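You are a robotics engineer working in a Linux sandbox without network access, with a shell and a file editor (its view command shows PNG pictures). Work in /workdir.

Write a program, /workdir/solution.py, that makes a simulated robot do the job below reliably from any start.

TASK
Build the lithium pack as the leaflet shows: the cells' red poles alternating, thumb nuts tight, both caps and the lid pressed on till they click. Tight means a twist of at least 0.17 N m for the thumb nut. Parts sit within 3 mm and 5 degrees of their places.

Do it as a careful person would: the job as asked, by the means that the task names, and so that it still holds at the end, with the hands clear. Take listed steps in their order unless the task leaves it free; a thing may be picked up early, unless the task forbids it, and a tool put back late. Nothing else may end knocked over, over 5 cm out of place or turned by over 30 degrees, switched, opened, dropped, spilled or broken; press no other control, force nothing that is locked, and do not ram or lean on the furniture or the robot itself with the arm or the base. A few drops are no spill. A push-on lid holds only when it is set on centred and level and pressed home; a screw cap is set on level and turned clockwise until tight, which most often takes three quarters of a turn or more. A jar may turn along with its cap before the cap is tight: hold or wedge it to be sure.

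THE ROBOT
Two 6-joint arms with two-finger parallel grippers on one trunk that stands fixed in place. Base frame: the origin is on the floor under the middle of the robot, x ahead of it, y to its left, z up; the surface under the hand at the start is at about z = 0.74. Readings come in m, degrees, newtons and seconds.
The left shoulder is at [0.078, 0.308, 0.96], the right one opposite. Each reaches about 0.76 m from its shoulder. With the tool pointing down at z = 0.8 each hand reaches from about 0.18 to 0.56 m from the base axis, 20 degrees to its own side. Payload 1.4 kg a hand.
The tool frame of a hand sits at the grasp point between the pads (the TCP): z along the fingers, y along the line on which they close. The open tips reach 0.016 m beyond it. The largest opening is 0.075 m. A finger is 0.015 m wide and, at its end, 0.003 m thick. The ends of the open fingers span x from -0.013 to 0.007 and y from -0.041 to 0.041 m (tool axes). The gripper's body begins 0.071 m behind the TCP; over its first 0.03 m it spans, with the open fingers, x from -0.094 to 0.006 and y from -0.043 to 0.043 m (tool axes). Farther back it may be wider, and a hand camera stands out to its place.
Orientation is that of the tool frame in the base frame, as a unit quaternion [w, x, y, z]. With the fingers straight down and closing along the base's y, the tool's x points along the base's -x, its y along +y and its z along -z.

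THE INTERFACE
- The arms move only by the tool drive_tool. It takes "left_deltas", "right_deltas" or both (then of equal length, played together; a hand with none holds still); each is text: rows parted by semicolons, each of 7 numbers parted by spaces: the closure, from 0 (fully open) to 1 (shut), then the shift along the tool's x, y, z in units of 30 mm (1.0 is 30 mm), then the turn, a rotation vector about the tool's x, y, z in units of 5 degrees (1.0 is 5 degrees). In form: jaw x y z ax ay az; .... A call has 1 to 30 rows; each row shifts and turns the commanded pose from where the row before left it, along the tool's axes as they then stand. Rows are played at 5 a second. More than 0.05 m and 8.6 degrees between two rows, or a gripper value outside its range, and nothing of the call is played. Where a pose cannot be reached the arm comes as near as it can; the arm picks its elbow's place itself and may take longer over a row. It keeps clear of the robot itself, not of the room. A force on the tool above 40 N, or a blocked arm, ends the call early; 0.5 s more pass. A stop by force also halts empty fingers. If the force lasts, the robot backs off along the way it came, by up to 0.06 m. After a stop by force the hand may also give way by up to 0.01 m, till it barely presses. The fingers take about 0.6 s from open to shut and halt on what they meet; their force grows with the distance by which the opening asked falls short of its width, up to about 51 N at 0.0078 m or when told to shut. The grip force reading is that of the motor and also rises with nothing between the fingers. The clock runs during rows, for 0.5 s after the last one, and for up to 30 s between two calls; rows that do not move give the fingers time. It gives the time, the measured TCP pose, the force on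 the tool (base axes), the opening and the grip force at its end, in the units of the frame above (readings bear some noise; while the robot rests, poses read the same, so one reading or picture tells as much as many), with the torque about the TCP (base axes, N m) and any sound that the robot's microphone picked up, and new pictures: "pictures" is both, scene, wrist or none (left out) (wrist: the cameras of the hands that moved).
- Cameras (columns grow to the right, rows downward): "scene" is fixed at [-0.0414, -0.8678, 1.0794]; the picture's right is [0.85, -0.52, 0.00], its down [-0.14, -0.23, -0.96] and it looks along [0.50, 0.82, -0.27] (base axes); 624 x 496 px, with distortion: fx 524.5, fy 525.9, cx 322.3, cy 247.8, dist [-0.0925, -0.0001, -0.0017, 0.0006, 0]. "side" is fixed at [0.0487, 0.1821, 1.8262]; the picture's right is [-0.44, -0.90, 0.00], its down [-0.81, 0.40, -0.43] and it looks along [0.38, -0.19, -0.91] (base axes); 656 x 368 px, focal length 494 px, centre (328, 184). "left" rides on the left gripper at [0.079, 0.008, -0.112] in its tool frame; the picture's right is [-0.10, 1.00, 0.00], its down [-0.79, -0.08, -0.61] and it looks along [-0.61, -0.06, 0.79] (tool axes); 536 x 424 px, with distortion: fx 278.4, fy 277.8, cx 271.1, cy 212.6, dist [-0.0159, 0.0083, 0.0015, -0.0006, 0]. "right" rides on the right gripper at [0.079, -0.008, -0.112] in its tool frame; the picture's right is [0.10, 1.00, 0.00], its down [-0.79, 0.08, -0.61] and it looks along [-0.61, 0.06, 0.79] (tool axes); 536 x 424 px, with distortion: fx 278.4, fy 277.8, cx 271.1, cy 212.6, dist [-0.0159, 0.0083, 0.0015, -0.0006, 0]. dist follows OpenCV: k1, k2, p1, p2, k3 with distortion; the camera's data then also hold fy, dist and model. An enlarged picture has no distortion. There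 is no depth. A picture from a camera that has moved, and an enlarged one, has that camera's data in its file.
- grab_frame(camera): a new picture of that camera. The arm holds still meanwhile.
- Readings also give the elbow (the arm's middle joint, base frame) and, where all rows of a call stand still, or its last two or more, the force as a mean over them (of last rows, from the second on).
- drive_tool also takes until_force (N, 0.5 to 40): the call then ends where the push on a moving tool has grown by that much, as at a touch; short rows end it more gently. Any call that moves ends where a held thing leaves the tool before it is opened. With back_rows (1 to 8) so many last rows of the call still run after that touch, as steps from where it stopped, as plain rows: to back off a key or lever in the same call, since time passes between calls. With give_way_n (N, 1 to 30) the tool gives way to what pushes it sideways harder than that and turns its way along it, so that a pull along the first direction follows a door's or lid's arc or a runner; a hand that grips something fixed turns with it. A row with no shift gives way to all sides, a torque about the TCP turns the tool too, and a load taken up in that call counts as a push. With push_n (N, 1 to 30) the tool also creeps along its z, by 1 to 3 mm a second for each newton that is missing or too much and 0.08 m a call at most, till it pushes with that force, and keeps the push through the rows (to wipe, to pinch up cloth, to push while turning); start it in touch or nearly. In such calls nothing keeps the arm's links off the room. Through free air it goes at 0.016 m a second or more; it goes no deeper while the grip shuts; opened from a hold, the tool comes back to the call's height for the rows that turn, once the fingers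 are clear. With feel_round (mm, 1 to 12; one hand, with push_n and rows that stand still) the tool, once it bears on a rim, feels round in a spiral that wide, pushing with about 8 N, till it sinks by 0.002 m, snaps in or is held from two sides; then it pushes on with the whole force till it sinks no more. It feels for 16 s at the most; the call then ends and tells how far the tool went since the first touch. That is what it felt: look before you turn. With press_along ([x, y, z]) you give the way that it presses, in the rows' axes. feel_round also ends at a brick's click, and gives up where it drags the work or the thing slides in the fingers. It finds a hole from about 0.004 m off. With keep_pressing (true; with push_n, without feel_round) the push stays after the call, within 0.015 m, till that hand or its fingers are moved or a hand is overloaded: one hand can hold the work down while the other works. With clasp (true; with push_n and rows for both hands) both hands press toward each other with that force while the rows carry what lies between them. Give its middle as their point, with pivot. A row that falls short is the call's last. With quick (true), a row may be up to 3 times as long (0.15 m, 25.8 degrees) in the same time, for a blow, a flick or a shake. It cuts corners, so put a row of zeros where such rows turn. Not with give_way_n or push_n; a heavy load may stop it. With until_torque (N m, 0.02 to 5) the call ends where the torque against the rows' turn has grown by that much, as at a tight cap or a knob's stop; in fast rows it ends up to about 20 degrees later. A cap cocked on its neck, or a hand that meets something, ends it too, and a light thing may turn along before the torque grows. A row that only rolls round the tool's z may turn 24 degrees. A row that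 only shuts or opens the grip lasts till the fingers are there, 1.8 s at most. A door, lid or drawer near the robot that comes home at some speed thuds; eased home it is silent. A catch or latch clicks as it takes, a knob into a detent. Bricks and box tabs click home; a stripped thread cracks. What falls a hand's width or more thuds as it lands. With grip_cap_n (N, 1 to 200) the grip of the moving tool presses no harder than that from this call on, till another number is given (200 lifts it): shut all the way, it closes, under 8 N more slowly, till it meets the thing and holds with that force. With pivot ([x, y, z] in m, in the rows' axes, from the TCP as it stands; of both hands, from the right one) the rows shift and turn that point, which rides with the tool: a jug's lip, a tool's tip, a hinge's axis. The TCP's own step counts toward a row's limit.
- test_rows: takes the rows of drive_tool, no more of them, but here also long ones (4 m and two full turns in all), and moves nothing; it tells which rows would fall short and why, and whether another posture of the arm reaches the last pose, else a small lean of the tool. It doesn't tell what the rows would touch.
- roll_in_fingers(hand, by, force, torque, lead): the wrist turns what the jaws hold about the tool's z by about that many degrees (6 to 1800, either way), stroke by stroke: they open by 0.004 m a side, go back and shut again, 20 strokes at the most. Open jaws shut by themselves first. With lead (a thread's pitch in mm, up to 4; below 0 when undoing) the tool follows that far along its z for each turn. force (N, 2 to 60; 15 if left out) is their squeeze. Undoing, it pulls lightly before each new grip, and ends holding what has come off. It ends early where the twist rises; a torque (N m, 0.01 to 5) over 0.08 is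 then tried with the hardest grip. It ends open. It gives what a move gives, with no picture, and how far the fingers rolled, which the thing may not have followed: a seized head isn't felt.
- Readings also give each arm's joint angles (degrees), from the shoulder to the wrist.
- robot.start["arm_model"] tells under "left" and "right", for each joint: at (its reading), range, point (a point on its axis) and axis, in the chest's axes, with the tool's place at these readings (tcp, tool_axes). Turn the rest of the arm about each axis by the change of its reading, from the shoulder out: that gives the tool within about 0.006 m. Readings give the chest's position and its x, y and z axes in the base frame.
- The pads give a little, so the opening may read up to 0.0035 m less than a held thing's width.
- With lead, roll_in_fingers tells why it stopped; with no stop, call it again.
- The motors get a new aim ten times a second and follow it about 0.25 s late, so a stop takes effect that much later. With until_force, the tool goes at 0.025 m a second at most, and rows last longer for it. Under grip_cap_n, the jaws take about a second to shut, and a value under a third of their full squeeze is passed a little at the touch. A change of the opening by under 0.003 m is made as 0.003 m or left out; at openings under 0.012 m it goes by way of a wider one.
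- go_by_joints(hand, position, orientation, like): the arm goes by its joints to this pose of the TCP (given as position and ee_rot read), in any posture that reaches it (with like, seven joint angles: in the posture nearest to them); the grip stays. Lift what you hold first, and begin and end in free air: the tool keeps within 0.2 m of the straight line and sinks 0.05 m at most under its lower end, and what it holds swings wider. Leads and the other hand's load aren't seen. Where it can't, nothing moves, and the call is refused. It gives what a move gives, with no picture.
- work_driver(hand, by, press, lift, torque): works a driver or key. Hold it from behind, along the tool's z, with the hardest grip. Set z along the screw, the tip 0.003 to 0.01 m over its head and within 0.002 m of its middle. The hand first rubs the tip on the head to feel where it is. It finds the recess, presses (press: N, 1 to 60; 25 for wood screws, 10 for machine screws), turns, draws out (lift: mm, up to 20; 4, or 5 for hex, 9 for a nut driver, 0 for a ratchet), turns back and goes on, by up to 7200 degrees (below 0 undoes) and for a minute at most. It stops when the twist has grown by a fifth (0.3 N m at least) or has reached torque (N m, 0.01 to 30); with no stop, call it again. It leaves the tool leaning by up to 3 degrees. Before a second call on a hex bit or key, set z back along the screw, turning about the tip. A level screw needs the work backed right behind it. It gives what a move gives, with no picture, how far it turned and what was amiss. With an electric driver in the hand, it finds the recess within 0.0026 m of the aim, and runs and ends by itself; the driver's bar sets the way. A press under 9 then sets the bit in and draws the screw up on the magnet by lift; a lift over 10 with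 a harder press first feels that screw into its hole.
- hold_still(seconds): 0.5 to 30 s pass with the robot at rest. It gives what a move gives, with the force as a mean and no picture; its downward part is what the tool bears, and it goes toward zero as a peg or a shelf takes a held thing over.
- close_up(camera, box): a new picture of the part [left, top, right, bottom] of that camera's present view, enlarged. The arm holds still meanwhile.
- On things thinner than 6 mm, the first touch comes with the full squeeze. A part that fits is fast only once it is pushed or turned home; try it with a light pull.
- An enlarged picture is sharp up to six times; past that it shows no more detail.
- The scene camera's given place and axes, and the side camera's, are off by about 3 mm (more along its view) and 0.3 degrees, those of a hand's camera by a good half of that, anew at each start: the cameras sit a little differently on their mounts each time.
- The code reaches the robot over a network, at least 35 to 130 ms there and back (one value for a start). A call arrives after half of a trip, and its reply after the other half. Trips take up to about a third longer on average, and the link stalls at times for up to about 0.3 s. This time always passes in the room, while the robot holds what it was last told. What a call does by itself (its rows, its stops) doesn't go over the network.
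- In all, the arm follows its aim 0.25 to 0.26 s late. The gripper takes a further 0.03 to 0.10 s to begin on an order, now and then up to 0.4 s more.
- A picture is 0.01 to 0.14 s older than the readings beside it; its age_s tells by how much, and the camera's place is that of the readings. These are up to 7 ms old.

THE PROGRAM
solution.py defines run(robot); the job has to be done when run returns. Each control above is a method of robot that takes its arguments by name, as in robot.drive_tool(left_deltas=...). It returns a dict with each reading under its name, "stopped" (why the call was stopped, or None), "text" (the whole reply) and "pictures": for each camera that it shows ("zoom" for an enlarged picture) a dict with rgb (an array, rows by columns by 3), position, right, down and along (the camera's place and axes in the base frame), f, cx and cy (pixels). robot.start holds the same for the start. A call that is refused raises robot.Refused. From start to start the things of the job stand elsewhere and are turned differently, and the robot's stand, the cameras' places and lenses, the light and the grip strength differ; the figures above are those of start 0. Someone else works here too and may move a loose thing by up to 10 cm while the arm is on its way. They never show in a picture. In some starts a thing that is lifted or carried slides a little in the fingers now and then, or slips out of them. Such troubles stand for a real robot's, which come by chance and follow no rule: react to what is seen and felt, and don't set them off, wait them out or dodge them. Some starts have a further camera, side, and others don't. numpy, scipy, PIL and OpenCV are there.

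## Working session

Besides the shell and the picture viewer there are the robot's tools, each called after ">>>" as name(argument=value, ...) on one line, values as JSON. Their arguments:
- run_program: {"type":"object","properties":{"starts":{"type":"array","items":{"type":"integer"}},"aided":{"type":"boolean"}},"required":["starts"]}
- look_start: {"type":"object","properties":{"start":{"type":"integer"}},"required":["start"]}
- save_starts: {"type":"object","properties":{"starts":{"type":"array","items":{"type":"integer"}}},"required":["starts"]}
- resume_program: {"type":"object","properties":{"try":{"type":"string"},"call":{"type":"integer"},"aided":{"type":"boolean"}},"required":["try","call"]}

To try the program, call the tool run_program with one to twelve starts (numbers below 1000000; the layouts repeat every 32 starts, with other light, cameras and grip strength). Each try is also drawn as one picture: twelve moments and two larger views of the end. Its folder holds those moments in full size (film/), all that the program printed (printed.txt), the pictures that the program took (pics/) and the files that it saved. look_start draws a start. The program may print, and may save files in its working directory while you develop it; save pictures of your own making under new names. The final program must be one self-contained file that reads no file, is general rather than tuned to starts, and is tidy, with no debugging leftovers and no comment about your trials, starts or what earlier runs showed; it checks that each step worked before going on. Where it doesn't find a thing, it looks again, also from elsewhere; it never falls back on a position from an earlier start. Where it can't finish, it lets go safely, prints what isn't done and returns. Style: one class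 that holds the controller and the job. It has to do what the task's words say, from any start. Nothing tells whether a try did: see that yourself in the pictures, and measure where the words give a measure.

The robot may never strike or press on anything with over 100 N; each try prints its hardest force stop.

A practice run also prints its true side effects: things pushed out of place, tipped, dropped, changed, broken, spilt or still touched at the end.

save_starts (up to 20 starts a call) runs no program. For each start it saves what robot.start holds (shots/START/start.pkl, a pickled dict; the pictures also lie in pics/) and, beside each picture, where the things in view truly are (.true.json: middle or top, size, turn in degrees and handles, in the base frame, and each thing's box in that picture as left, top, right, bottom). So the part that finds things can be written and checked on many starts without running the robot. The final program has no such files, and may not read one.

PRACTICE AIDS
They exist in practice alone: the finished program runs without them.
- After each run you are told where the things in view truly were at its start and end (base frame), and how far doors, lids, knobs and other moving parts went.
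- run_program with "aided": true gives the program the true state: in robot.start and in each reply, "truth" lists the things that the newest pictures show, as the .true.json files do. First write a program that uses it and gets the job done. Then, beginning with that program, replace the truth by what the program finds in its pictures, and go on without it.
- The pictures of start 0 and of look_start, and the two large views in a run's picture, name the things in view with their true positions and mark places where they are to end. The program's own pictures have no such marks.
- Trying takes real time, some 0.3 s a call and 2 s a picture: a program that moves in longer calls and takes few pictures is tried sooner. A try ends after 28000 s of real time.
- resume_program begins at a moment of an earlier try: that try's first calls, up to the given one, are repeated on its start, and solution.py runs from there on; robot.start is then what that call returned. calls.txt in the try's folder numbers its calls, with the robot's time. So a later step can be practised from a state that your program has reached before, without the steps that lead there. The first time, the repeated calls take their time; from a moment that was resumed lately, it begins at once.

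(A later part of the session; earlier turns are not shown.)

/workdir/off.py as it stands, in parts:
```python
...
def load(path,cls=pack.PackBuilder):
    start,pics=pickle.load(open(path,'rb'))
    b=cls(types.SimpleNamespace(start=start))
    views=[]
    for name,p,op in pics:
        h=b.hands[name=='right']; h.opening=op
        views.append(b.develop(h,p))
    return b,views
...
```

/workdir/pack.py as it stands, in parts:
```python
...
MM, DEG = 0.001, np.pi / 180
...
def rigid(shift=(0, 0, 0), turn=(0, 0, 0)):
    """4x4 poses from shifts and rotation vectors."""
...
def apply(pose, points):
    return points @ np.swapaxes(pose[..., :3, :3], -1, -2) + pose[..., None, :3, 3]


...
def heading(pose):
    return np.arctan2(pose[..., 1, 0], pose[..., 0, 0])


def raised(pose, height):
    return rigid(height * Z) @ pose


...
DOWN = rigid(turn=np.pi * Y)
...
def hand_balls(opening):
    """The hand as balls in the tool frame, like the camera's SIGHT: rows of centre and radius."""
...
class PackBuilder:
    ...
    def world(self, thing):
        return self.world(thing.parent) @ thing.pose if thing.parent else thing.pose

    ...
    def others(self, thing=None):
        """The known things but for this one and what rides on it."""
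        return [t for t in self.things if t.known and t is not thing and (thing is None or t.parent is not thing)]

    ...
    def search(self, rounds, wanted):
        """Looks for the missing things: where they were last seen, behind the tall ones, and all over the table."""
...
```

```bash
cd /workdir && cat src/80_job.py src/90_run.py
```

```text
    # ------------------------------------------------------------ looking again

    def look_at(self, point):
        """Takes a picture of a point from a viewpoint chosen by chance among the easy ones."""
        yaws, tilts, ranges = np.array(list(product(np.arange(-90, 91, 30) * DEG, np.arange(0, 46, 15) * DEG, (0.24, 0.3, 0.36)))).T
        views = []
        for hand in self.hands:
            x, y, _ = point - hand.base
            poses = (planar(*point, np.arctan2(y, x) + yaws) @ rigid(turn=-tilts[:, None] * Y) @ DOWN
                     @ rigid(-hand.mount[:3, 3] - np.outer(ranges, (-0.3, 0, 0.95))))
            good = (leeway(self.reach(hand, poses)) > 3 * DEG) & (self.clearance(poses, hand_balls(WIDEST)) > 0.03) & (poses[:, 2, 3] > TABLE + 0.15)
            costs = 6 * ranges + tilts + 4 * norm(poses[:, :3, 3] - hand.pose[:3, 3], axis=1) + self.dice.uniform(0, 1.5, len(poses))
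            views += [Record(cost=cost, hand=hand, pose=pose) for cost, pose in zip(costs[good], poses[good])]
        if views:
            best = min(views, key=by_cost)
            self.employ(best.hand)
            self.set_jaws(best.hand, WIDEST)
            self.travel(best.hand, best.pose)
            return self.look(best.hand)

    def search(self, rounds, wanted):
        """Looks for the missing things: where they were last seen, behind the tall ones, and all over the table."""
        (near, right), (_, left) = self.table
        for _ in range(rounds):
            spots = [thing.pose[:2, 3] for thing in wanted if not thing.known and thing.pose[0, 3] > 0.1]
            spots += [lid.pose[:2, 3] + (0.06, 0) for lid in self.loose("lid")]
            spots += [(near + x, y) for x in (0.33, 0.1) for y in np.linspace(right, left, 5)]
            for spot in spots:
                if all(thing.known for thing in wanted):
                    return
                self.look_at(np.r_[spot + self.dice.normal(0, 0.02, 2), TABLE])

    def forget(self, thing):
        thing.pose, thing.parent, thing.known = self.world(thing), None, False
        for seat in self.seats:
            if seat.part is thing:
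                seat.part, seat.fast, seat.done = None, False, False

    def watch(self, hand, thing):
        """Takes a picture in which a thing has to show, unless it is hidden."""
        for _ in range(2):
            self.look(hand)
            if thing.known and not thing.misses:
                return
        if thing.parent is None:
            self.forget(thing)
        raise RuntimeError(f"the {thing.kind} is not where it should be")

    def line_up(self, hand, thing, target, slack, point=np.eye(4)):
        """Nudges and looks in turn until the tool is at a pose that depends on what is seen."""
        for _ in range(4):
            self.settle(hand, target(), slack, point)
            self.watch(hand, thing)
            if self.near(hand, target(), 1.3 * slack, point):
                return

    # ------------------------------------------------------------ taking and putting

    def take(self, move):
        """Grips a thing, having made sure by sight that it is still there and the fingers are free."""
        hand, thing, grip = move.hand, move.thing, GRIPS[move.thing.kind]
        width, skew, planned = grip.widths[move.grasp], twist(inv(move.take) @ move.skew @ move.take), self.world(thing)
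        opening = WIDEST if norm(skew) > 0.01 else width + 2 * grip.gap

        def grasp(height=0.0):
            return raised(self.world(thing) @ move.skew @ move.take, height)

        self.employ(hand)
        self.set_jaws(hand, opening)
        self.travel(hand, self.above(hand, grasp(grip.bite + LIFT), 0.012))
        self.watch(hand, thing)
        shift = twist(inv(planned) @ self.world(thing))
        if norm(shift[:3]) > 0.015 or abs(shift[5]) > 10 * DEG or self.clearance(grasp()[None], hand_balls(opening), [thing])[0] < -MM:
            raise RuntimeError(f"things have moved round the {thing.kind}")
        self.line_up(hand, thing, lambda: grasp(grip.bite + 0.006), 1.5 * MM)
        self.glide(hand, grasp())
        self.line_up(hand, thing, grasp, 1.2 * MM)
        self.set_jaws(hand, 0)
        if not width - 0.005 < hand.opening < width + 0.003 + 0.05 * norm(skew[3:]):
            self.set_jaws(hand, opening)
            self.glide(hand, grasp(grip.bite + LIFT))
            raise RuntimeError(f"the fingers missed the {thing.kind}")
        tool = self.world(thing) @ move.take
        if norm(skew) > 0.01:
            self.attach(thing, hand, inv(move.take), adjoint(move.take) @ (scatter(3, 1, 3, 2, 3, 2) + np.outer(skew, skew) / 9) @ adjoint(move.take).T)
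        else:
            frame = inv(self.world(thing)) @ hand.pose
            kept = np.array([1, 0, 1, 0, 1, thing.kind in ROUND])
            self.hand_over(thing, hand, inv(move.take), kept, scatter(0.3, 0.2, 0.3, 0.4, 0.5, 0.3), move.take)
        hand.held, thing.grasp = thing, move.grasp

    def lift(self, hand, height):
        """Takes up the held thing's weight, goes straight up and sees that it comes along."""
        hand.weight = GRIPS[hand.held.kind].weight
        self.glide(hand, self.above(hand, self.tool_at(hand, hand.wanted), height))
        self.watch(hand, hand.held)

    def release(self, hand, parent):
        """Lets the held thing's weight down and opens the fingers."""
        thing, grip = hand.held, GRIPS[hand.held.kind]
        if hand.weight:
            self.bear(hand, 0.0)
        level = (inv(parent.pose) if parent else np.eye(4)) @ self.world(thing)
        level = planar(*level[:2, 3], level[2, 3] if parent else TABLE, heading(level))
        self.set_jaws(hand, grip.widths[thing.grasp] + 2 * grip.gap)
        self.hand_over(thing, parent, level, np.array([1, 1, parent is not None, 0, 0, 1]), scatter(0.6, 0.6, 0.6 * bool(parent), 0.3, 0.3, 1))
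        hand.held = None

    def withdraw(self, hand, thing):
        """Draws the open fingers clear of a thing and sees that it stays."""
        self.glide(hand, raised(hand.pose, GRIPS[thing.kind].bite + LIFT))
        self.watch(hand, thing)

    def set_down(self, move):
        """Puts the held thing on a free spot of the table."""
        hand, thing = move.hand, move.thing
        spot = move.spot @ move.put @ inv(GRIPS[thing.kind].poses[move.grasp])
        spot = spot @ self.turn_of(thing)
        self.travel(hand, raised(spot, 0.025) @ inv(thing.pose))
        self.watch(hand, thing)
        if any(apart(thing.kind, spot, other.kind, self.world(other)) < 0.005 for other in self.others(thing)):
            raise RuntimeError("the spot on the table is taken")
        self.settle(hand, raised(spot, 0.006) @ inv(thing.pose), 3 * MM, thing.pose)
        self.glide(hand, raised(spot, -0.002) @ inv(thing.pose), 0.005)
        self.release(hand, None)
        self.withdraw(hand, thing)

    @staticmethod
    def turn_of(thing):
        """Which of its like-looking turns a thing has in the fingers."""
        grip = GRIPS[thing.kind]
        turn = heading(grip.poses[thing.grasp] @ thing.pose)
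        return planar(0, 0, 0, turn if thing.kind in ROUND else np.round(turn / np.pi) * np.pi)

    def offset(self, seat, part):
        """How far a part is off a seat: sideways, upwards and by its tilt."""
        pose = inv(self.case.pose @ self.goal(seat)) @ self.world(part)
        return norm(pose[:2, 3]), pose[2, 3], np.arccos(min(pose[2, 2], 1))

    def insert(self, move, seat):
        """Lines the held part up over its seat and lowers it in; where it lands on the rim, it tries round about."""
        hand, part, grip = move.hand, move.thing, GRIPS[seat.kind]
        turn, aside = move.put @ inv(grip.poses[move.grasp]), np.zeros(3)

        def tool(height):
            return self.case.pose @ rigid(aside + height * Z) @ self.goal(seat) @ turn @ self.turn_of(part) @ inv(part.pose)

        self.travel(hand, self.above(hand, tool(grip.rise), 0.01))
        self.watch(hand, self.case)
        for aside in ROUND_ABOUT:
            self.line_up(hand, part, lambda: tool(grip.entry + HOVER), 0.6 * MM, part.pose)
            self.glide(hand, tool(max(grip.entry - 0.015, -0.004)), 0.005)
            if self.offset(seat, part)[1] < grip.entry - 0.003:
                seat.part, self.clicked = part, False
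                return self.glide(hand, tool(-0.003))
            self.watch(hand, part)
        self.lift(hand, grip.rise - grip.entry)
        raise RuntimeError(f"the {part.kind} does not go in")

    def fasten(self, hand, seat):
        """Makes the part in a seat fast, lets go and checks how it sits."""
        part = seat.part
        if seat.kind == "nut":
            self.tighten(hand, seat)
        else:
            self.press_home(hand, seat)
            self.release(hand, self.case)
        self.withdraw(hand, part)
        self.inspect(seat)

    def inspect(self, seat):
        """A seat is done if its part is fast and in place; a part that is beside it or on its rim counts as loose again."""
        aside, up, tilt = self.offset(seat, seat.part)
        seat.done = seat.fast and aside < 4 * MM and up < 3 * MM and tilt < 5 * DEG
        if aside > 6 * MM or up > GRIPS[seat.kind].entry - 2 * MM:
            seat.part, seat.fast = None, False

    def press_home(self, hand, seat):
        """Presses a part down: a loose fit lightly, a push fit ever harder until it clicks."""
        if seat.kind not in CLICKING:
            self.bear(hand, -3.0)
            seat.fast = True
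        for force in (8, 14, 20, 24, 28):
            if not seat.fast:
                try:
                    self.bear(hand, -force)
                finally:
                    seat.fast = self.clicked

    def swing(self, hand, nut, tool, sense, widest, **options):
        """Turns the tool round a nut, clockwise for sense 1, as far as the arm can follow."""
        axis = rigid(self.world(nut)[:3, 3])
        tools = axis @ planar(0, 0, 0, -sense * np.arange(0, widest, 4) * DEG) @ inv(axis) @ tool
        path = self.reach(hand, tools)
        free = (leeway(path) > min(5 * DEG, leeway(path[0]) - DEG)) & (self.clearance(tools, hand_balls(hand.opening), [nut]) > -MM)
        return self.follow(hand, path[:2 + np.r_[free[2:], False].argmin()], **options)

    def tighten(self, hand, seat):
        """Screws a nut down stroke by stroke, until two strokes in a row end at the twist that makes it tight."""
        nut, stops = seat.part, 0

        def grasp():
            return planar(*self.world(nut)[:3, 3], heading(self.tool_at(hand, hand.wanted) @ inv(ON_NUT))) @ ON_NUT

        for _ in range(16):
            stopped = self.swing(hand, nut, self.tool_at(hand, hand.wanted), 1, 250, until_torque=TIGHT)["stopped"]
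            stops = stops + 1 if "torque" in str(stopped) else 0
            if hand.held:
                self.release(hand, self.case)
            else:
                self.set_jaws(hand, GRIPS["nut"].widths[0] + 2 * GRIPS["nut"].gap)
            self.loosen(nut, scatter(0, 0, 0.7, 0, 0, 0))
            if stops == 2:
                seat.fast = True
                return
            self.swing(hand, nut, grasp(), -1, 60 if stops else 250)
            self.line_up(hand, nut, grasp, 1.5 * MM)
            self.set_jaws(hand, 0)

    # ------------------------------------------------------------ the job

    def carry(self, move):
        if not move.hand.held:
            grip, in_case = GRIPS[move.thing.kind], move.thing.parent is self.case
            self.take(move)
            self.lift(move.hand, max(grip.bite + LIFT, in_case * grip.rise))

    def shift(self, move):
        if np.isinf(move.cost):
            raise RuntimeError("there is no free spot in reach")
        self.carry(move)
        self.set_down(move)

    def slide_case(self, move):
        hand = move.hand
        self.take(move)
        tools = move.spot @ inv(move.spot[0]) @ hand.pose
        self.follow(hand, self.reach(hand, tools), 0.012)
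        self.settle(hand, tools[-1], 4 * MM, self.case.pose, 6 * DEG)
        self.relax(hand)
        self.release(hand, None)
        self.loosen(self.case, scatter(3, 3, 0, 0, 0, 2))
        self.withdraw(hand, self.case)

    def bring_case(self):
        """One step towards having the case where the hands reach all its seats; True once it is there."""
        move = self.plan_case()
        if move is None:
            return True
        if not move.blockers:
            return self.slide_case(move)
        for thing in move.blockers:
            self.shift(self.relay(thing, keep_off=[("case", pose, 0.04) for pose in move.spot]))

    def make_room(self):
        """One step towards clearing away the small parts that the cells would hem in; True once there are none."""
        pack = [Record(kind="pack", parent=None, pose=self.case.pose)]
        for part in self.loose():
            if part.kind in SMALL and np.min(self.takes(part, self.loose(), pack)[0]) > np.min(self.takes(part, self.loose())[0]) + RELAY:
                move = self.relay(part)
                if np.isfinite(move.cost):
                    return self.shift(move)
        return True

    def fill(self, seat):
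        """One step towards filling a seat; True once it is filled."""
        if seat.part:
            self.inspect(seat)
        move = None if seat.done else self.plan(seat)
        if seat.done:
            return True
        if move is None:
            for part in self.loose(seat.kind):
                self.forget(part)
            self.search(1, self.of_kind(seat.kind))
        elif seat.part:
            self.take(move)
            self.fasten(move.hand, seat)
        elif move.spot is None:
            self.carry(move)
            self.insert(move, seat)
            self.fasten(move.hand, seat)
        else:
            self.shift(move)
        return seat.done

    def empty(self, hand):
        """Lets go of what a hand holds: where it stands if it stands, else on a free spot of the table."""
        thing = hand.held
        self.drive(hand, np.zeros((2, 6)))
        if hand.opening < GRIPS[thing.kind].widths[thing.grasp] - 0.005:
            hand.held, hand.weight = None, 0.0
            self.forget(thing)
        elif thing is self.case or any(seat.part is thing for seat in self.seats):
            self.relax(hand)
            self.release(hand, None if thing is self.case else self.case)
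            self.withdraw(hand, thing)
        else:
            self.shift(self.relay(thing))

    def recover(self):
        """Frees the hands after a mishap, and looks for what is lost."""
        for hand in self.hands:
            if hand.held:
                self.empty(hand)
            elif hand.jaw == 1:
                self.set_jaws(hand, hand.opening + 0.01)
        self.search(1, [thing for thing in self.things if not thing.known and thing.pose[0, 3] > 0.1])

    def persist(self, step, *arguments):
        """Repeats a step until it reports success, with a recovery after each mishap."""
        trouble = None
        for _ in range(10):
            try:
                if trouble:
                    self.recover()
                trouble = None
                if step(*arguments):
                    return
            except RuntimeError as error:
                trouble = error
        raise RuntimeError(trouble or "a part is missing or out of reach")

    def clear_hands(self):
        for hand in self.hands:
            if hand.held:
                self.empty(hand)
            self.park(hand)
        return True

    def build(self):
        try:
            self.survey()
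            self.search(1, self.things)
            if not self.case.known:
                raise RuntimeError("the case is not to be found")
            self.persist(self.bring_case)
            self.persist(self.make_room)
            for seat in self.seats:
                self.persist(self.fill, seat)
        except (RuntimeError, self.robot.Refused) as error:
            print(f"Stopped, as {error}. Not done:", ", ".join(seat.name for seat in self.seats if not seat.done))
        try:
            self.persist(self.clear_hands)
        except (RuntimeError, self.robot.Refused) as error:
            print(f"The hands are not clear, as {error}.")

def run(robot):
    PackBuilder(robot).build()
```

```bash
cd /workdir && cat devrun.py dev_solution.py make.sh ev.py st.py lg.sh
```

```text
"""development wrapper: logs, overlays, snapshots"""
import os; os.environ['OPENBLAS_NUM_THREADS']='1'
import sys, pickle, json, time, traceback, functools
import numpy as np, cv2
cv2.setNumThreads(1)
import pack
from pack import *
np.set_printoptions(precision=1,suppress=True,linewidth=200)
U=np.repeat([MM,DEG],3)
class Proxy:
    def __init__(s,robot,n=0):
        s.r=robot; s.n=n; s.start=robot.start; s.Refused=robot.Refused; s.t=robot.start.get('time',0); s.f=open('log.txt','a'); s.depth=0; s.last=None
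    def log(s,*a):
        print(f'{s.n:4d} {s.t:6.1f}','  '*s.depth,*a,file=s.f,flush=True)
    def __getattr__(s,name):
        fn=getattr(s.r,name)
        def call(**k):
            s.n+=1
            r=fn(**k); s.t=r.get('time',s.t); s.last=r
            txt=[l for l in r.get('text','').split('\n') if l and not l.startswith(('time','left_','right_','chest','left joints allow','right joints allow','stop'))]
            if name not in('grab_frame','close_up') and (txt or r.get('stopped')): s.log('!',name,{a:b for a,b in k.items() if 'deltas' not in a},str(r.get('stopped')).split(';')[0],txt)
            return r
        return call
def brief(a):
    if isinstance(a,Record):
        if hasattr(a,'name'): return a.name
        if hasattr(a,'take'): return f'[{a.hand.name} {a.thing.name} tilt {GRIPS[a.thing.kind].tilts[a.grasp]} cost {a.cost:.1f} skew {twist(a.skew)[3:]/DEG} spot {None if a.spot is None else np.round(a.spot.reshape(-1,4,4)[-1,:2,3],3).tolist()}]'
    if isinstance(a,(int,float,str)): return f'{a:.4g}' if isinstance(a,float) else str(a)
    return ''
def traced(name):
    def f(s,*a,**k):
        s.robot.log(name,*[brief(x) for x in a]); s.robot.depth+=1
        try: return getattr(PackBuilder,name)(s,*a,**k)
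        except RuntimeError as e:
            if not getattr(e,'told',0): s.robot.log('TROUBLE',e); e.told=1
            raise
        finally: s.robot.depth-=1
    return f
def overlay(b,view,scale=1.5):
    img=cv2.resize(view.raw,None,fx=scale,fy=scale,interpolation=cv2.INTER_CUBIC).copy()
    for t in b.others():
        pose=inv(view.hand.camera)@b.world(t)
        if pose[2,3]<0.02 or pose[2,3]>0.45: continue
        m=b.marks(view,t,pose,1)
        if m is None: continue
        px=(project(view.lens,apply(pose,m.points))+0.5)*scale-0.5
        col=(0,255,0) if t in view.seen else (255,0,255)
        for (x,y),s in zip(px,m.sharp):
            cv2.circle(img,(int(round(x*16)),int(round(y*16))),10 if s else 4,col if s else (0,200,255),-1,cv2.LINE_AA,4)
    return img
SHAPES={}
class Dev(PackBuilder):
    draw=True
    keep=True
    def __getstate__(s): return {k:v for k,v in s.__dict__.items() if k not in('robot','shapes','skins')}
    def __setstate__(s,d):
        s.__dict__.update(d); s.robot=None
        if not SHAPES: SHAPES.update(shapes={kind: assemble(solids) for kind, solids in SOLIDS.items()},skins={kind: skin(solids) for kind, solids in SOLIDS.items()})
        s.__dict__.update(SHAPES)
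    def develop(s,hand,p):
        if s.keep and s.robot:
            os.makedirs('looks',exist_ok=True); q=dict(p); q['rgb']=cv2.imencode('.png',p['rgb'])[1]
            pickle.dump((s,hand,q),open(f'looks/{s.robot.n:04d}.pkl','wb'))
        return super().develop(hand,p)
    def snap(s,tag):
        pickle.dump(s,open(f'state_{s.robot.n}.pkl','wb')); s.robot.log('SNAP',tag)
    def fill(s,seat):
        s.snap(seat.name); return traced('fill')(s,seat)
    def bring_case(s):
        s.snap('case'); return traced('bring_case')(s)
    def insert(s,move,seat):
        s.pending=(move,seat); s.snap('insert'); s.pending=None; return traced('insert')(s,move,seat)
    def fasten(s,hand,seat):
        s.pending=(hand,seat); s.snap('fasten'); s.pending=None; return traced('fasten')(s,hand,seat)
    def look(s,hand,*a,**k):
        t0=time.process_time(); v=super().look(hand,*a,**k)
        held=hand.held
        s.robot.log('look',hand.name,'cpu %.1f'%(time.process_time()-t0),'seen',' '.join(t.name.replace(' ','') for t in v.seen),'| missed',[t.name for t in s.things if t.misses or not t.known],
                    ('in hand %s'%(twist(held.pose@inv(s.turn_of(held))@GRIPS[held.kind].poses[held.grasp])/U) if held else ''))
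        if s.draw:
            os.makedirs('ov',exist_ok=True); cv2.imwrite(f'ov/{s.robot.n:04d}.jpg',overlay(s,v)[:int(330*1.5),:,::-1])
        return v
    def glide(s,hand,pose,*a,**k):
        r=super().glide(hand,pose,*a,**k)
        p=hand.held.pose if hand.held else np.eye(4)
        s.robot.log('glide miss',(hand.pose@p-pose@p)[:3,3]/MM,twist(inv(pose)@hand.pose)[3:]/DEG,'F',np.array(r[hand.name+'_force']),'z %.1f'%((hand.pose@p)[2,3]/MM-740))
        return r
    def set_jaws(s,hand,o):
        r=super().set_jaws(hand,o); s.robot.log('jaws %.1f -> %.1f'%(o/MM,hand.opening/MM),r[hand.name+'_gripper_force']); return r
    def withdraw(s,hand,t):
        traced('withdraw')(s,hand,t)
    def swing(s,hand,nut,tool,sense,*a,**k):
        j=hand.joints[5]; r=super().swing(hand,nut,tool,sense,*a,**k)
        s.robot.log('swing %.0f'%((hand.joints[5]-j)/DEG),'Mz',r[hand.name+'_moment'][2],'nut',(inv(s.case.pose)@s.world(nut))[:3,3]/MM); return r
    def inspect(s,seat):
        o=s.offset(seat,seat.part); super().inspect(seat); s.robot.log('INSPECT',seat.name,np.array(o)/[MM,MM,DEG],seat.fast,seat.done)
    def offset(s,seat,part):
        o=super().offset(seat,part)
        if part.parent in s.hands: s.robot.log('LANDED',seat.kind,(inv(s.case.pose)@s.world(part)-s.goal(seat))[:3,3]/MM,'tilt %.1f'%(o[2]/DEG),'in' if o[1]<GRIPS[seat.kind].entry-0.003 else 'RIM')
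        return o
for name in 'recover survey search look_at take lift set_down slide_case line_up travel bear release make_room empty'.split():
    setattr(Dev,name,traced(name))
def start(robot,resume=None):
    if resume:
        b=pickle.load(open(resume,'rb')); b.robot=Proxy(robot,int(resume.split('_')[-1][:-4]))
    else: b=Dev(Proxy(robot))
    return b
def guarded(b,fn):
    try: fn()
    except Exception:
        b.robot.log(traceback.format_exc()); print(traceback.format_exc()[-300:])
    b.snap('end')
def replay(run,n):
    """builder before look n of a run, and the view"""
    b,hand,p=pickle.load(open(f'/workdir/runs/{run}/looks/{n:04d}.pkl','rb')); p['rgb']=cv2.imdecode(p['rgb'],1)
    return b,b.develop(hand,p)
import sys; sys.path.insert(0,'/workdir')
import devrun
def run(robot):
    b=devrun.start(robot); devrun.guarded(b,b.build)
#!/bin/sh
cd /workdir; cat src/*.py > pack.py; python3 -c "import ast;ast.parse(open('pack.py').read())"
"""events of runs: troubles, stops, rim landings, slides"""
import sys,re,numpy as np
for run in sys.argv[1:]:
    print('==',run); last=None; ctx=''; prev=None; rep=0; out=[]
    for l in open(f'/workdir/runs/{run}/log.txt'):
        w=l.split()
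        if len(w)<3: continue
        t=re.sub(r'\s+',' ',l.strip())
        if w[2] in('take','insert','set_down','fasten'):
            m=re.search(r'(left|right) (.*?)( tilt (\d+).*)?$',t); ctx=f'{w[2]} {m[1][0]} {m[2]} t{m[4]}'
            if w[2]=='take': last=None
        e=None
        if w[2]=='TROUBLE': e=' '.join(w[3:])
        elif w[2]=='!' and 'torque grew' not in l and 'snap' not in l: e=t.split('} ',1)[1][:110]
        elif w[2]=='LANDED' and 'RIM' in l: e=' '.join(w[3:])
        elif w[2]=='INSPECT' and w[-1]=='False': e=' '.join(w[2:])
        elif w[2]=='look' and 'in hand' in l:
            v=np.array(l.split('in hand')[1].strip(' []\n').split(),float)
            d=v-(0 if last is None else last); last=v
            if abs(d[:3]).max()>2.2 or abs(d[3:]).max()>3.5: e='slide %s'%v.tolist()
        elif 'Error' in l and w[0].endswith('Error:'): e=t
        if e:
            if (e,ctx)==prev: out[-1]+=' +'
            else: out.append(f'{w[0]} [{ctx}] {e}')
            prev=(e,ctx)
    print('\n'.join(out))
"""hand state at looks: st.py run n..."""
import sys,devrun,glob
from devrun import *
run=sys.argv[1]
for n in sys.argv[2:]:
    b,v=replay(run,int(n)); h=v.hand
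    print(n,h.name,'joints',v.joints/DEG,'aim',joints_for(h.base,h.aim)/DEG,'trim',h.trim/DEG,'tcp',h.pose[:3,3]/MM)
#!/bin/sh
# lg.sh run from to
grep -v "travel\|SNAP\|^ *File\|^    [a-z~]\|^ *[~^]" /workdir/runs/$1/log.txt | sed 's/  */ /g; s/| missed \[\]//; s/glide miss/g/; s/ cpu [0-9.]* seen//; s/ skew \[0. 0. 0.\]//; s/ spot None//' | awk -v a=${2:-0} -v b=${3:-99999} '($1+0>0){n=$1+0} n>=a && n<=b' | cut -c1-${4:-170}
```

```bash
cd /workdir && cat solution.py; cat t36.py; python3 t36.py 2>&1 | head -80; ls runs | tail -20
```

```text
import sys; sys.path.insert(0,'/workdir')
import devrun, numpy as np, re, pickle
from pack import *
def run(robot):
    b=devrun.start(robot); L=b.robot.log; R=b.robot
    h=b.hands[0]; rng=np.random.default_rng(0); units=np.repeat([30*MM,5*DEG],3)
    def job():
        b.park(b.hands[1]); out=[]
        while len(out)<260:
            x,y,yaw,tilt=rng.uniform(0.15,0.25),rng.uniform(-0.2,0.6),rng.uniform(-180,180),rng.choice([0,0,10,20,30,45,-20,-40])
            top=b.viewpoint(h,x,y,0.92,yaw,tilt); low=raised(top,-0.18)
            J=joints_for(h.base,np.array([top,low]))
            if leeway(J).min()<4*DEG: continue
            path=chain(h.base,np.linspace(joints_for(h.base,h.aim),J[0],7))[:,6]
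            poses=np.r_[path,[low]]
            rows=';'.join(' '.join(f'{v:.4f}' for v in [0.55,*(twist(s)/units)]) for s in inv(poses[:-1])@poses[1:])
            try: t=robot.test_rows(left_deltas=rows)['text']
            except robot.Refused as e: t='REFUSED '+str(e)
            out.append((top,low,J,t))
        pickle.dump((h.base,out),open('probe.pkl','wb'))
    devrun.guarded(b,job)
from off import *
import re,collections
np.set_printoptions(precision=0,suppress=True,linewidth=200)
base,out=pickle.load(open('runs/026_start2/probe.pkl','rb'))
print(collections.Counter(re.sub(r'[0-9.]+','N',o[3])[:110] for o in out).most_common(8))
b,_=pickle.load(open('tmp/made0.pkl','rb'))
for t in b.things: t.known=False
pack.TABLE=0.6
rows=[]
for top,low,J,t in out:
    m=re.search(r'short: row (\d+) \(row \d+: (.*?); short by ([0-9.]+) m',t)
    if m and m[1]!='7' or 'REFUSED' in t or ('short' in t and not m): continue
    end=raised(low,float(m[3])) if m else low
    c=b.clearance(end[None],hand_balls(0.034))[0]
    rows.append((bool(m),c/MM,end[0,3]/MM,end[1,3]/MM,end[2,3]/MM,np.degrees(heading(end@DOWN)),np.degrees(np.arcsin(-end[2,0])),m[2][-14:] if m else ''))
hit=sorted([r for r in rows if r[0]],key=lambda r:-r[1]); free=sorted([r for r in rows if not r[0]],key=lambda r:r[1])
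print(len(hit),len(free)); print('hit clearances',np.array([r[1] for r in hit]))
for r in hit[:14]: print(np.array(r[1:7]),r[7])
print('free clearances',np.array([r[1] for r in free[:25]]))
[("left hand would fall short: row N (row N: the arm would meet the robot's body; short by N m and N degrees; no ", 162), ('every row is in reach', 77), ("left hand would fall short: row N (row N: the arm would meet the robot's body; short by N m and N degrees; ano", 10), ("left hand would fall short: row N, N (row N: the arm would meet the robot's body; short by N m and N degrees; ", 9), ("left hand would fall short: row N, N, N (row N: the arm would meet the robot's body; short by N m and N degree", 1), ('left hand would fall short: row N (row N: the arm would meet the other arm; short by N m and N degrees; no cle', 1)]
173 77
hit clearances [ 37.  34.  27.  26.  26.  25.  24.  24.  24.  24.  24.  24.  24.  24.  24.  23.  23.  23.  23.  23.  23.  22.  22.  22.  22.  22.  22.  22.  22.  22.  22.  22.  22.  21.  21.  21.  21.  21.  21.
  21.  21.  21.  21.  21.  21.  21.  21.  21.  21.  20.  20.  20.  20.  20.  20.  20.  20.  20.  20.  20.  20.  19.  19.  19.  19.  19.  19.  19.  19.  19.  19.  19.  19.  19.  18.  18.  18.  18.
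  17.  17.  17.  17.  17.  17.  16.  16.  16.  15.  15.  14.  14.  14.  14.  14.  14.  14.  13.  13.  13.  13.  13.  13.  13.  13.  12.  12.  12.  12.  12.  12.  12.  12.  12.  12.  12.  12.  11.
  11.  11.  11.  11.  10.  10.  10.  10.  10.   9.   9.   9.   9.   9.   8.   8.   8.   8.   8.   8.   7.   7.   7.   6.   5.   5.   5.   5.   5.   4.   3.   3.   2.  -1.  -2.  -3.  -4.  -6.  -6.
  -7.  -7. -10. -11. -13. -14. -14. -15. -16. -17. -20. -20. -21. -21. -24. -32. -50.]
[ 37. 225. 489. 877. -91. -40.] e robot's body
[ 34. 179. 121. 893. 169. -40.] e robot's body
[  27.  250.   80.  795. -118.   10.] e robot's body
[  26.  229.  245.  842. -100.  -20.] e robot's body
[  26.  201. -183.  877. -100.   20.] e robot's body
[ 25. 201. 198. 875. -92.  45.] e robot's body
[  24.  232.  315.  804. -104.   10.] e robot's body
[  24.  198. -178.  876. -127.   45.] e robot's body
[ 24. 202. 395. 875. -83. -20.] e robot's body
[  24.  246.  -69.  783. -148.   20.] e robot's body
[ 24. 200. -53. 875. -73.  20.] e robot's body
[ 24. 200.  -1. 875. -63.   0.] e robot's body
[ 24. 195. 441. 877. 120.  10.] e robot's body
[  24.  195. -112.  875.  -73.   45.] e robot's body
free clearances [-26. -19. -18. -13. -10.  -7.  -5.  -4.  -2.  -2.   1.   3.   4.   4.   5.   7.   8.   9.   9.  10.  11.  12.  15.  15.  15.]
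019_start4
020_start4
021_start0
021_start1
021_start2
021_start3
022_start2
022_start5
022_start6
023_start2
024_start0
024_start1
024_start2
024_start3
024_start4
024_start5
024_start6
024_start7
025_start2
026_start2
```

```bash
cd /workdir && python3 ev.py 024_start{0,1,2,3,4,5,6,7} | grep -v RIM | cut -c1-150 | awk '/^==/{n=0} n++<14'
```

```text
== 024_start0
315 [take l cell 5 t40] slide [2.6, 2.5, -2.1, -4.1, 0.7, -3.9]
822 [take r nut 18 t40] things have moved round the nut
826 [take r nut 18 t40] the nut is not where it should be
840 [take r nut 18 t20] slide [-2.0, 0.0, -3.4, -0.0, -0.4, 0.0]
== 024_start1
148 [take l cell 3 t0] stopped in row 6 (left hand): the held thing left the tool []
148 [take l cell 3 t0] stopped in row 6 (left hand): the held thing left the tool; the commanded pose is now the measured one
375 [take l nut 13 t0] the nut is not where it should be
811 [take r nut 17 t0] None ['right hand out of reach, approached as far as the arm can: row 14 (row 14: joint 4 at its end (1 is at 
813 [take r nut 17 t0] stopped in row 1 (right hand): the force on the tool passed its limit at 40 N (the readings are from after the
813 [take r nut 17 t0] stopped in row 1 (right hand): the force on the tool passed its limit at 40 N (the readings are from after the stop); the comma
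== 024_start2
113 [take l spacer 9 t10] slide [2.0, 0.1, 6.4, -0.2, -1.1, -0.4]
799 [fasten r nut at (25, 25) tNone] the nut is not where it should be
799 [fasten r nut at (25, 25) tNone] INSPECT nut at (25, 25) [0.7 0.7 0. ] False False
805 [take l nut 17 t0] the nut is not where it should be
805 [take l nut 17 t0] INSPECT nut at (25, 25) [6.6 0.7 0. ] False False
809 [take l nut 17 t0] the nut is not where it should be + + + + + + +
== 024_start3
245 [set_down l cell 4 t20] the cell is not where it should be
== 024_start4
69 [take l spacer 8 t10] slide [7.6, 0.1, -4.5, -0.6, 1.2, 2.7]
71 [insert l spacer 8 t10] slide [3.3, 1.4, -7.4, 1.0, -2.3, -0.1]
100 [fasten l spacer at (0, 0) tNone] None ["left hand out of reach, approached as far as the arm can: row 1 (row 1: the arm can't take that pose fr
102 [fasten l spacer at (0, 0) tNone] INSPECT spacer at (0, 0) [3.2 9.6 0.2] True False +
160 [fasten l spacer at (0, 0) tNone] INSPECT spacer at (0, 0) [6.1 5.7 0.3] False False
178 [insert l spacer 8 t0] slide [-6.6, -0.1, 6.9, -0.8, -0.8, -0.3]
404 [insert r bar 10 t0] stopped in row 4 (right hand): the held thing left the tool []
404 [insert r bar 10 t0] stopped in row 4 (right hand): the held thing left the tool; the commanded pose is now the measured one
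483 [take l bar 11 t10] None ["left hand out of reach, approached as far as the arm can: row 2 (row 2: the arm would meet the robot's 
484 [take l bar 11 t10] None ["left hand out of reach, approached as far as the arm can: row 1 (row 1: the arm would meet the robot's  + +
510 [take l bar 11 t10] slide [0.2, 0.0, 8.0, 0.0, -0.1, 0.0]
774 [insert l bar 11 t10] the bar does not go in
776 [set_down l bar 11 t10] None ['left hand out of reach, approached as far as the arm can: row 16 (row 16: joint 4 at its end (1 is at t
== 024_start5
827 [take r nut 18 t30] slide [2.4, -0.1, 0.4, 0.2, 0.1, -0.1]
== 024_start6
93 [take l spacer 9 t20] slide [-1.6, 0.1, -2.3, -0.4, -0.0, 0.1]
124 [insert l cell 3 t0] slide [-0.6, 0.1, 5.9, 0.1, -1.7, -0.0]
243 [insert l bar 10 t10] slide [2.0, 0.1, 8.8, -0.3, -3.7, 0.2]
276 [insert r bar 11 t30] the bar is not where it should be
279 [set_down r bar 11 t30] slide [0.9, -0.5, 5.9, -0.5, 5.7, 0.0]
580 [take r nut 16 t20] slide [-0.6, -0.0, -2.4, 0.1, 0.4, -0.0]
625 [take l nut 16 t0] slide [-1.9, -0.2, 5.4, 0.5, 0.0, -0.0]
845 [insert l nut 18 t0] stopped in row 12 (left hand): the held thing left the tool ['heard: thud']
845 [insert l nut 18 t0] stopped in row 12 (left hand): the held thing left the tool; the commanded pose is now the measured one
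853 [take l nut 18 t0] the nut is not where it should be +
== 024_start7
441 [take r nut 14 t0] slide [3.1, -0.0, 3.9, -0.1, 1.1, -0.0]
```

```bash
cd /workdir && cat > t37.py <<'EOF'
from off import *
import re
from scipy.optimize import least_squares
np.set_printoptions(precision=0,suppress=True,linewidth=200)
base,out=pickle.load(open('runs/026_start2/probe.pkl','rb'))
H,F=[],[]
for top,low,J,t in out:
    m=re.search(r'short: row (\d+) \(row \d+: (.*?); short by ([0-9.]+) m',t)
    if m and (m[1]!='7' or 'body' not in m[2]) or 'REFUSED' in t or ('short' in t and not m): continue
    (H if m else F).append(raised(low,float(m[3])) if m else low)
H,F=np.array(H),np.array(F)
Fs=np.concatenate([rigid(h*Z)@F for h in (0,0.02,0.04,0.06,0.08)])
def gap(p,P):
    balls=p[2:].reshape(-1,3); pts=apply(P,np.c_[balls[:,0],0*balls[:,0],balls[:,1]]*MM)/MM
    o=np.stack([pts[...,0]-p[0],abs(pts[...,1])-455,pts[...,2]-p[1],785-pts[...,2]],-1)
    return (norm(np.maximum(o,0),axis=-1)+np.minimum(o.max(-1),0)-balls[:,2]).min(-1)
res=lambda p:np.r_[gap(p,H),np.minimum(gap(p,Fs),0),(p[0]-165)*3,(p[1]-836)*3]
rng=np.random.default_rng(0)
for n in (3,4,5):
    best=min((least_squares(res,np.r_[165,836,np.c_[rng.uniform(-80,10,n),np.linspace(0,-120,n),np.full(n,40)].ravel()],loss='soft_l1',f_scale=2) for _ in range(6)),key=lambda r:r.cost)
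    p=best.x; print(n,best.cost,p[:2],p[2:].reshape(-1,3).tolist().__repr__() if 0 else p[2:].reshape(-1,3),np.percentile(gap(p,H),[0,5,25,50,75,95,100]),np.sort(gap(p,Fs))[:6])
import glob,json
for k in range(16):
    b,_=pickle.load(open(f'tmp/made{k}.pkl','rb')); t=min(b.others(),key=lambda t:b.world(t)[0,3]); print(k,b.table[0,0].round(3),t.name,b.world(t)[:2,3]/MM,end='; ')
EOF
python3 t37.py
```

```text
3 1906.7111396746725 [185. 838.] [[ 122.  -63.  -22.]
 [ -11.    8.   31.]
 [  -7. -126.  -16.]] [-31. -11.  -2.   0.   4.  17.  40.] [-16. -16. -15. -15.  -9.  -9.]
4 1229.4052054870838 [189. 851.] [[ -0.   8.  17.]
 [-47. -57.  39.]
 [-54. -29. -31.]
 [110. -55. -22.]] [-14.  -9.  -2.   0.   2.  10.  36.] [-12. -12.  -7.  -7.  -5.  -2.]
5 1215.9310907602148 [187. 854.] [[   0.    4.   19.]
 [ -48.  -60.   40.]
 [ -47.  -60.   39.]
 [  99.  -83.  -18.]
 [ -72. -124.   26.]] [-16.  -9.  -2.   0.   2.  11.  36.] [-10. -10.  -7.  -7.  -7.  -4.]
0 0.262 black cap 20 [ 288. -481.]; 1 0.175 bar 10 [ 212. -128.]; 2 0.258 bar 12 [ 295. -403.]; 3 0.258 nut 13 [ 290. -268.]; 4 0.175 nut 14 [182. -46.]; 5 0.306 nut 13 [ 336. -341.]; 6 0.258 nut 14 [279.  24.]; 7 0.258 bar 11 [ 303. -319.]; 8 0.306 nut 15 [ 345. -408.]; 9 0.212 red cap 19 [ 243. -141.]; 10 0.175 bar 10 [ 202. -188.]; 11 0.175 black cap 20 [ 186. -479.]; 12 0.214 red cap 19 [223. -44.]; 13 0.26 nut 13 [ 281. -282.]; 14 0.214 nut 13 [ 250. -186.]; 15 0.306 black cap 20 [ 329. -374.]; 
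```

```bash
cd /workdir && cat > t37.py <<'EOF'
from off import *
import re
from scipy.optimize import least_squares
np.set_printoptions(precision=0,suppress=True,linewidth=200)
base,out=pickle.load(open('runs/026_start2/probe.pkl','rb'))
H,F=[],[]
for top,low,J,t in out:
    m=re.search(r'short: row (\d+) \(row \d+: (.*?); short by ([0-9.]+) m',t)
    if m and (m[1]!='7' or 'body' not in m[2]) or 'REFUSED' in t or ('short' in t and not m): continue
    (H if m else F).append(raised(low,float(m[3])) if m else low)
H,F=np.array(H),np.array(F)
Fs=np.concatenate([rigid(h*Z)@F for h in (0,0.02,0.04,0.06,0.08)])
def gap(P,B,x=167,z=840,z0=785):
    pts=apply(P,B[:,:3])/MM
    o=np.stack([pts[...,0]-x,abs(pts[...,1])-455,pts[...,2]-z,z0-pts[...,2]],-1)
    return (norm(np.maximum(o,0),axis=-1)+np.minimum(o.max(-1),0)-B[:,3]/MM).min(-1)
B=hand_balls(0.034)[:-5]
g=gap(H,B); print(np.percentile(g,[0,5,25,50,75,95,100]),np.sort(gap(Fs,B))[:20])
info=lambda P:np.c_[P[:,:3,3]/MM,np.degrees(heading(P@DOWN)),np.degrees(np.arcsin(-P[:,2,0]))]
I=info(H); o=np.lexsort((I[:,0],I[:,4]))
for k in o:
    if I[k,2]<872 and abs(I[k,3])<75 and abs(I[k,1])<430: print('hit',I[k],g[k].round())
I=info(F); g=np.min(gap(Fs,B).reshape(5,-1),0)
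for k in np.argsort(I[:,0])[:22]: print('free',I[k],g[k].round())
EOF
python3 t37.py
```

```text
[-5.  7. 18. 21. 24. 47. 71.] [-19. -19. -13.  -7.  -7.  -4.  -4.  -4.  -4.  -3.  -2.  -2.  -1.   1.   3.   3.   3.   3.   3.   4.]
hit [200. 140. 867.  43. -40.] 19.0
hit [184.  43. 870.  16. -40.] 16.0
hit [194. 125. 871.  32. -20.] 20.0
hit [197. 244. 855. -41.   0.] 13.0
hit [217. -24. 752.  28.   0.] 26.0
hit [217. 414. 815. -62.   0.] 22.0
hit [ 226. -112.  754.   45.    0.] 26.0
hit [234. -69. 753.   7.   0.] 55.0
hit [237. 307. 755.  -1.   0.] 61.0
hit [249. 425. 754.  -5.   0.] 71.0
hit [182. 101. 752.  -2.   0.] 5.0
hit [182.  23. 752.  -5.   0.] 4.0
hit [190. 100. 752.   5.   0.] 12.0
hit [191. 255. 869.  11.   0.] 20.0
hit [ 204. -110.  805.  -33.    0.] 17.0
hit [205.  96. 809.  38.   0.] 16.0
hit [208. 229. 838.  62.   0.] 19.0
hit [211. 337. 832. -64.   0.] 21.0
hit [215. 169. 755.  24.   0.] 27.0
hit [216. -32. 753. -37.   0.] 20.0
hit [218. 326. 816.  67.   0.] 22.0
hit [218. 122. 752.  -3.   0.] 42.0
hit [223.   9. 752.  -3.   0.] 46.0
hit [228.  17. 752.  24.   0.] 40.0
hit [236. 252. 755.  -6.   0.] 58.0
hit [238. 260. 755. -27.   0.] 48.0
hit [197.  90. 752.   9.   0.] 17.0
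hit [197. 396. 804. -17.  10.] 10.0
hit [209.  70. 816. -39.  10.] 18.0
hit [214.  37. 770. -20.  10.] 16.0
hit [216. 254. 828. -72.  10.] 22.0
hit [237.  23. 769. -34.  10.] 32.0
hit [247.  62. 791.  34.  20.] 38.0
hit [206.  31. 826. -31.  20.] 16.0
hit [225. 151. 792.  32.  20.] 21.0
hit [239. -21. 791.  -4.  20.] 42.0
hit [ 246. -105.  791.  -44.   20.] 35.0
hit [ 169. -106.  867.    2.   30.] 12.0
hit [ 188. -193.  853.  -19.   30.] 14.0
hit [207. 215. 844.  41.  30.] 20.0
hit [211. 106. 822.  24.  30.] 16.0
hit [215. -55. 812. -11.  30.] 18.0
hit [221.  95. 812.  -1.  30.] 26.0
hit [226. 229. 823.  62.  30.] 24.0
hit [234. 189. 833.  -9.  30.] 45.0
hit [238. 209. 809. -56.  30.] 27.0
hit [187. -31. 864. -33.  45.] 18.0
hit [ 223. -134.  847.  -53.   45.] 30.0
hit [245.  92. 848. -26.  45.] 49.0
hit [212.  17. 848. -41.  45.] 23.0
hit [219. 320. 847.  68.  45.] 27.0
hit [226. 291. 847. -63.  45.] 33.0
hit [232. 113. 848. -12.  45.] 42.0
free [155. 597. 740. -27.  10.] 74.0
free [158. 491. 740. 105.  20.] -7.0
free [159. 586. 740.  26.  30.] 71.0
free [168. 509. 740. 143.  45.] -4.0
free [169. 587. 740. 166.   0.] 86.0
free [169. 580. 740.  27.  20.] 72.0
free [170. 577. 740.  62.  10.] 90.0
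free [172. 527. 740. 101.  30.] 17.0
free [174. 488. 740.  95.  30.] -19.0
free [177. 596. 740.  28.  20.] 88.0
free [185. 511. 740. 150.  30.] 9.0
free [185. 469. 740. -11. -20.] 4.0
free [186. 532. 740.  91.  45.] -1.0
free [186. 552. 740.  53.  20.] 54.0
free [187. 487. 740. -11.   0.] 5.0
free [188. 543. 740. -43.   0.] 31.0
free [190. 528. 740.  22.   0.] 47.0
free [191. 495. 740. -22.  10.] -2.0
free [191. 515. 740. 130. -40.] 41.0
free [192. 570. 740. -15.  10.] 70.0
free [192. 584. 740. 171. -20.] 87.0
free [194. 586. 740. -26. -20.] 82.0
```

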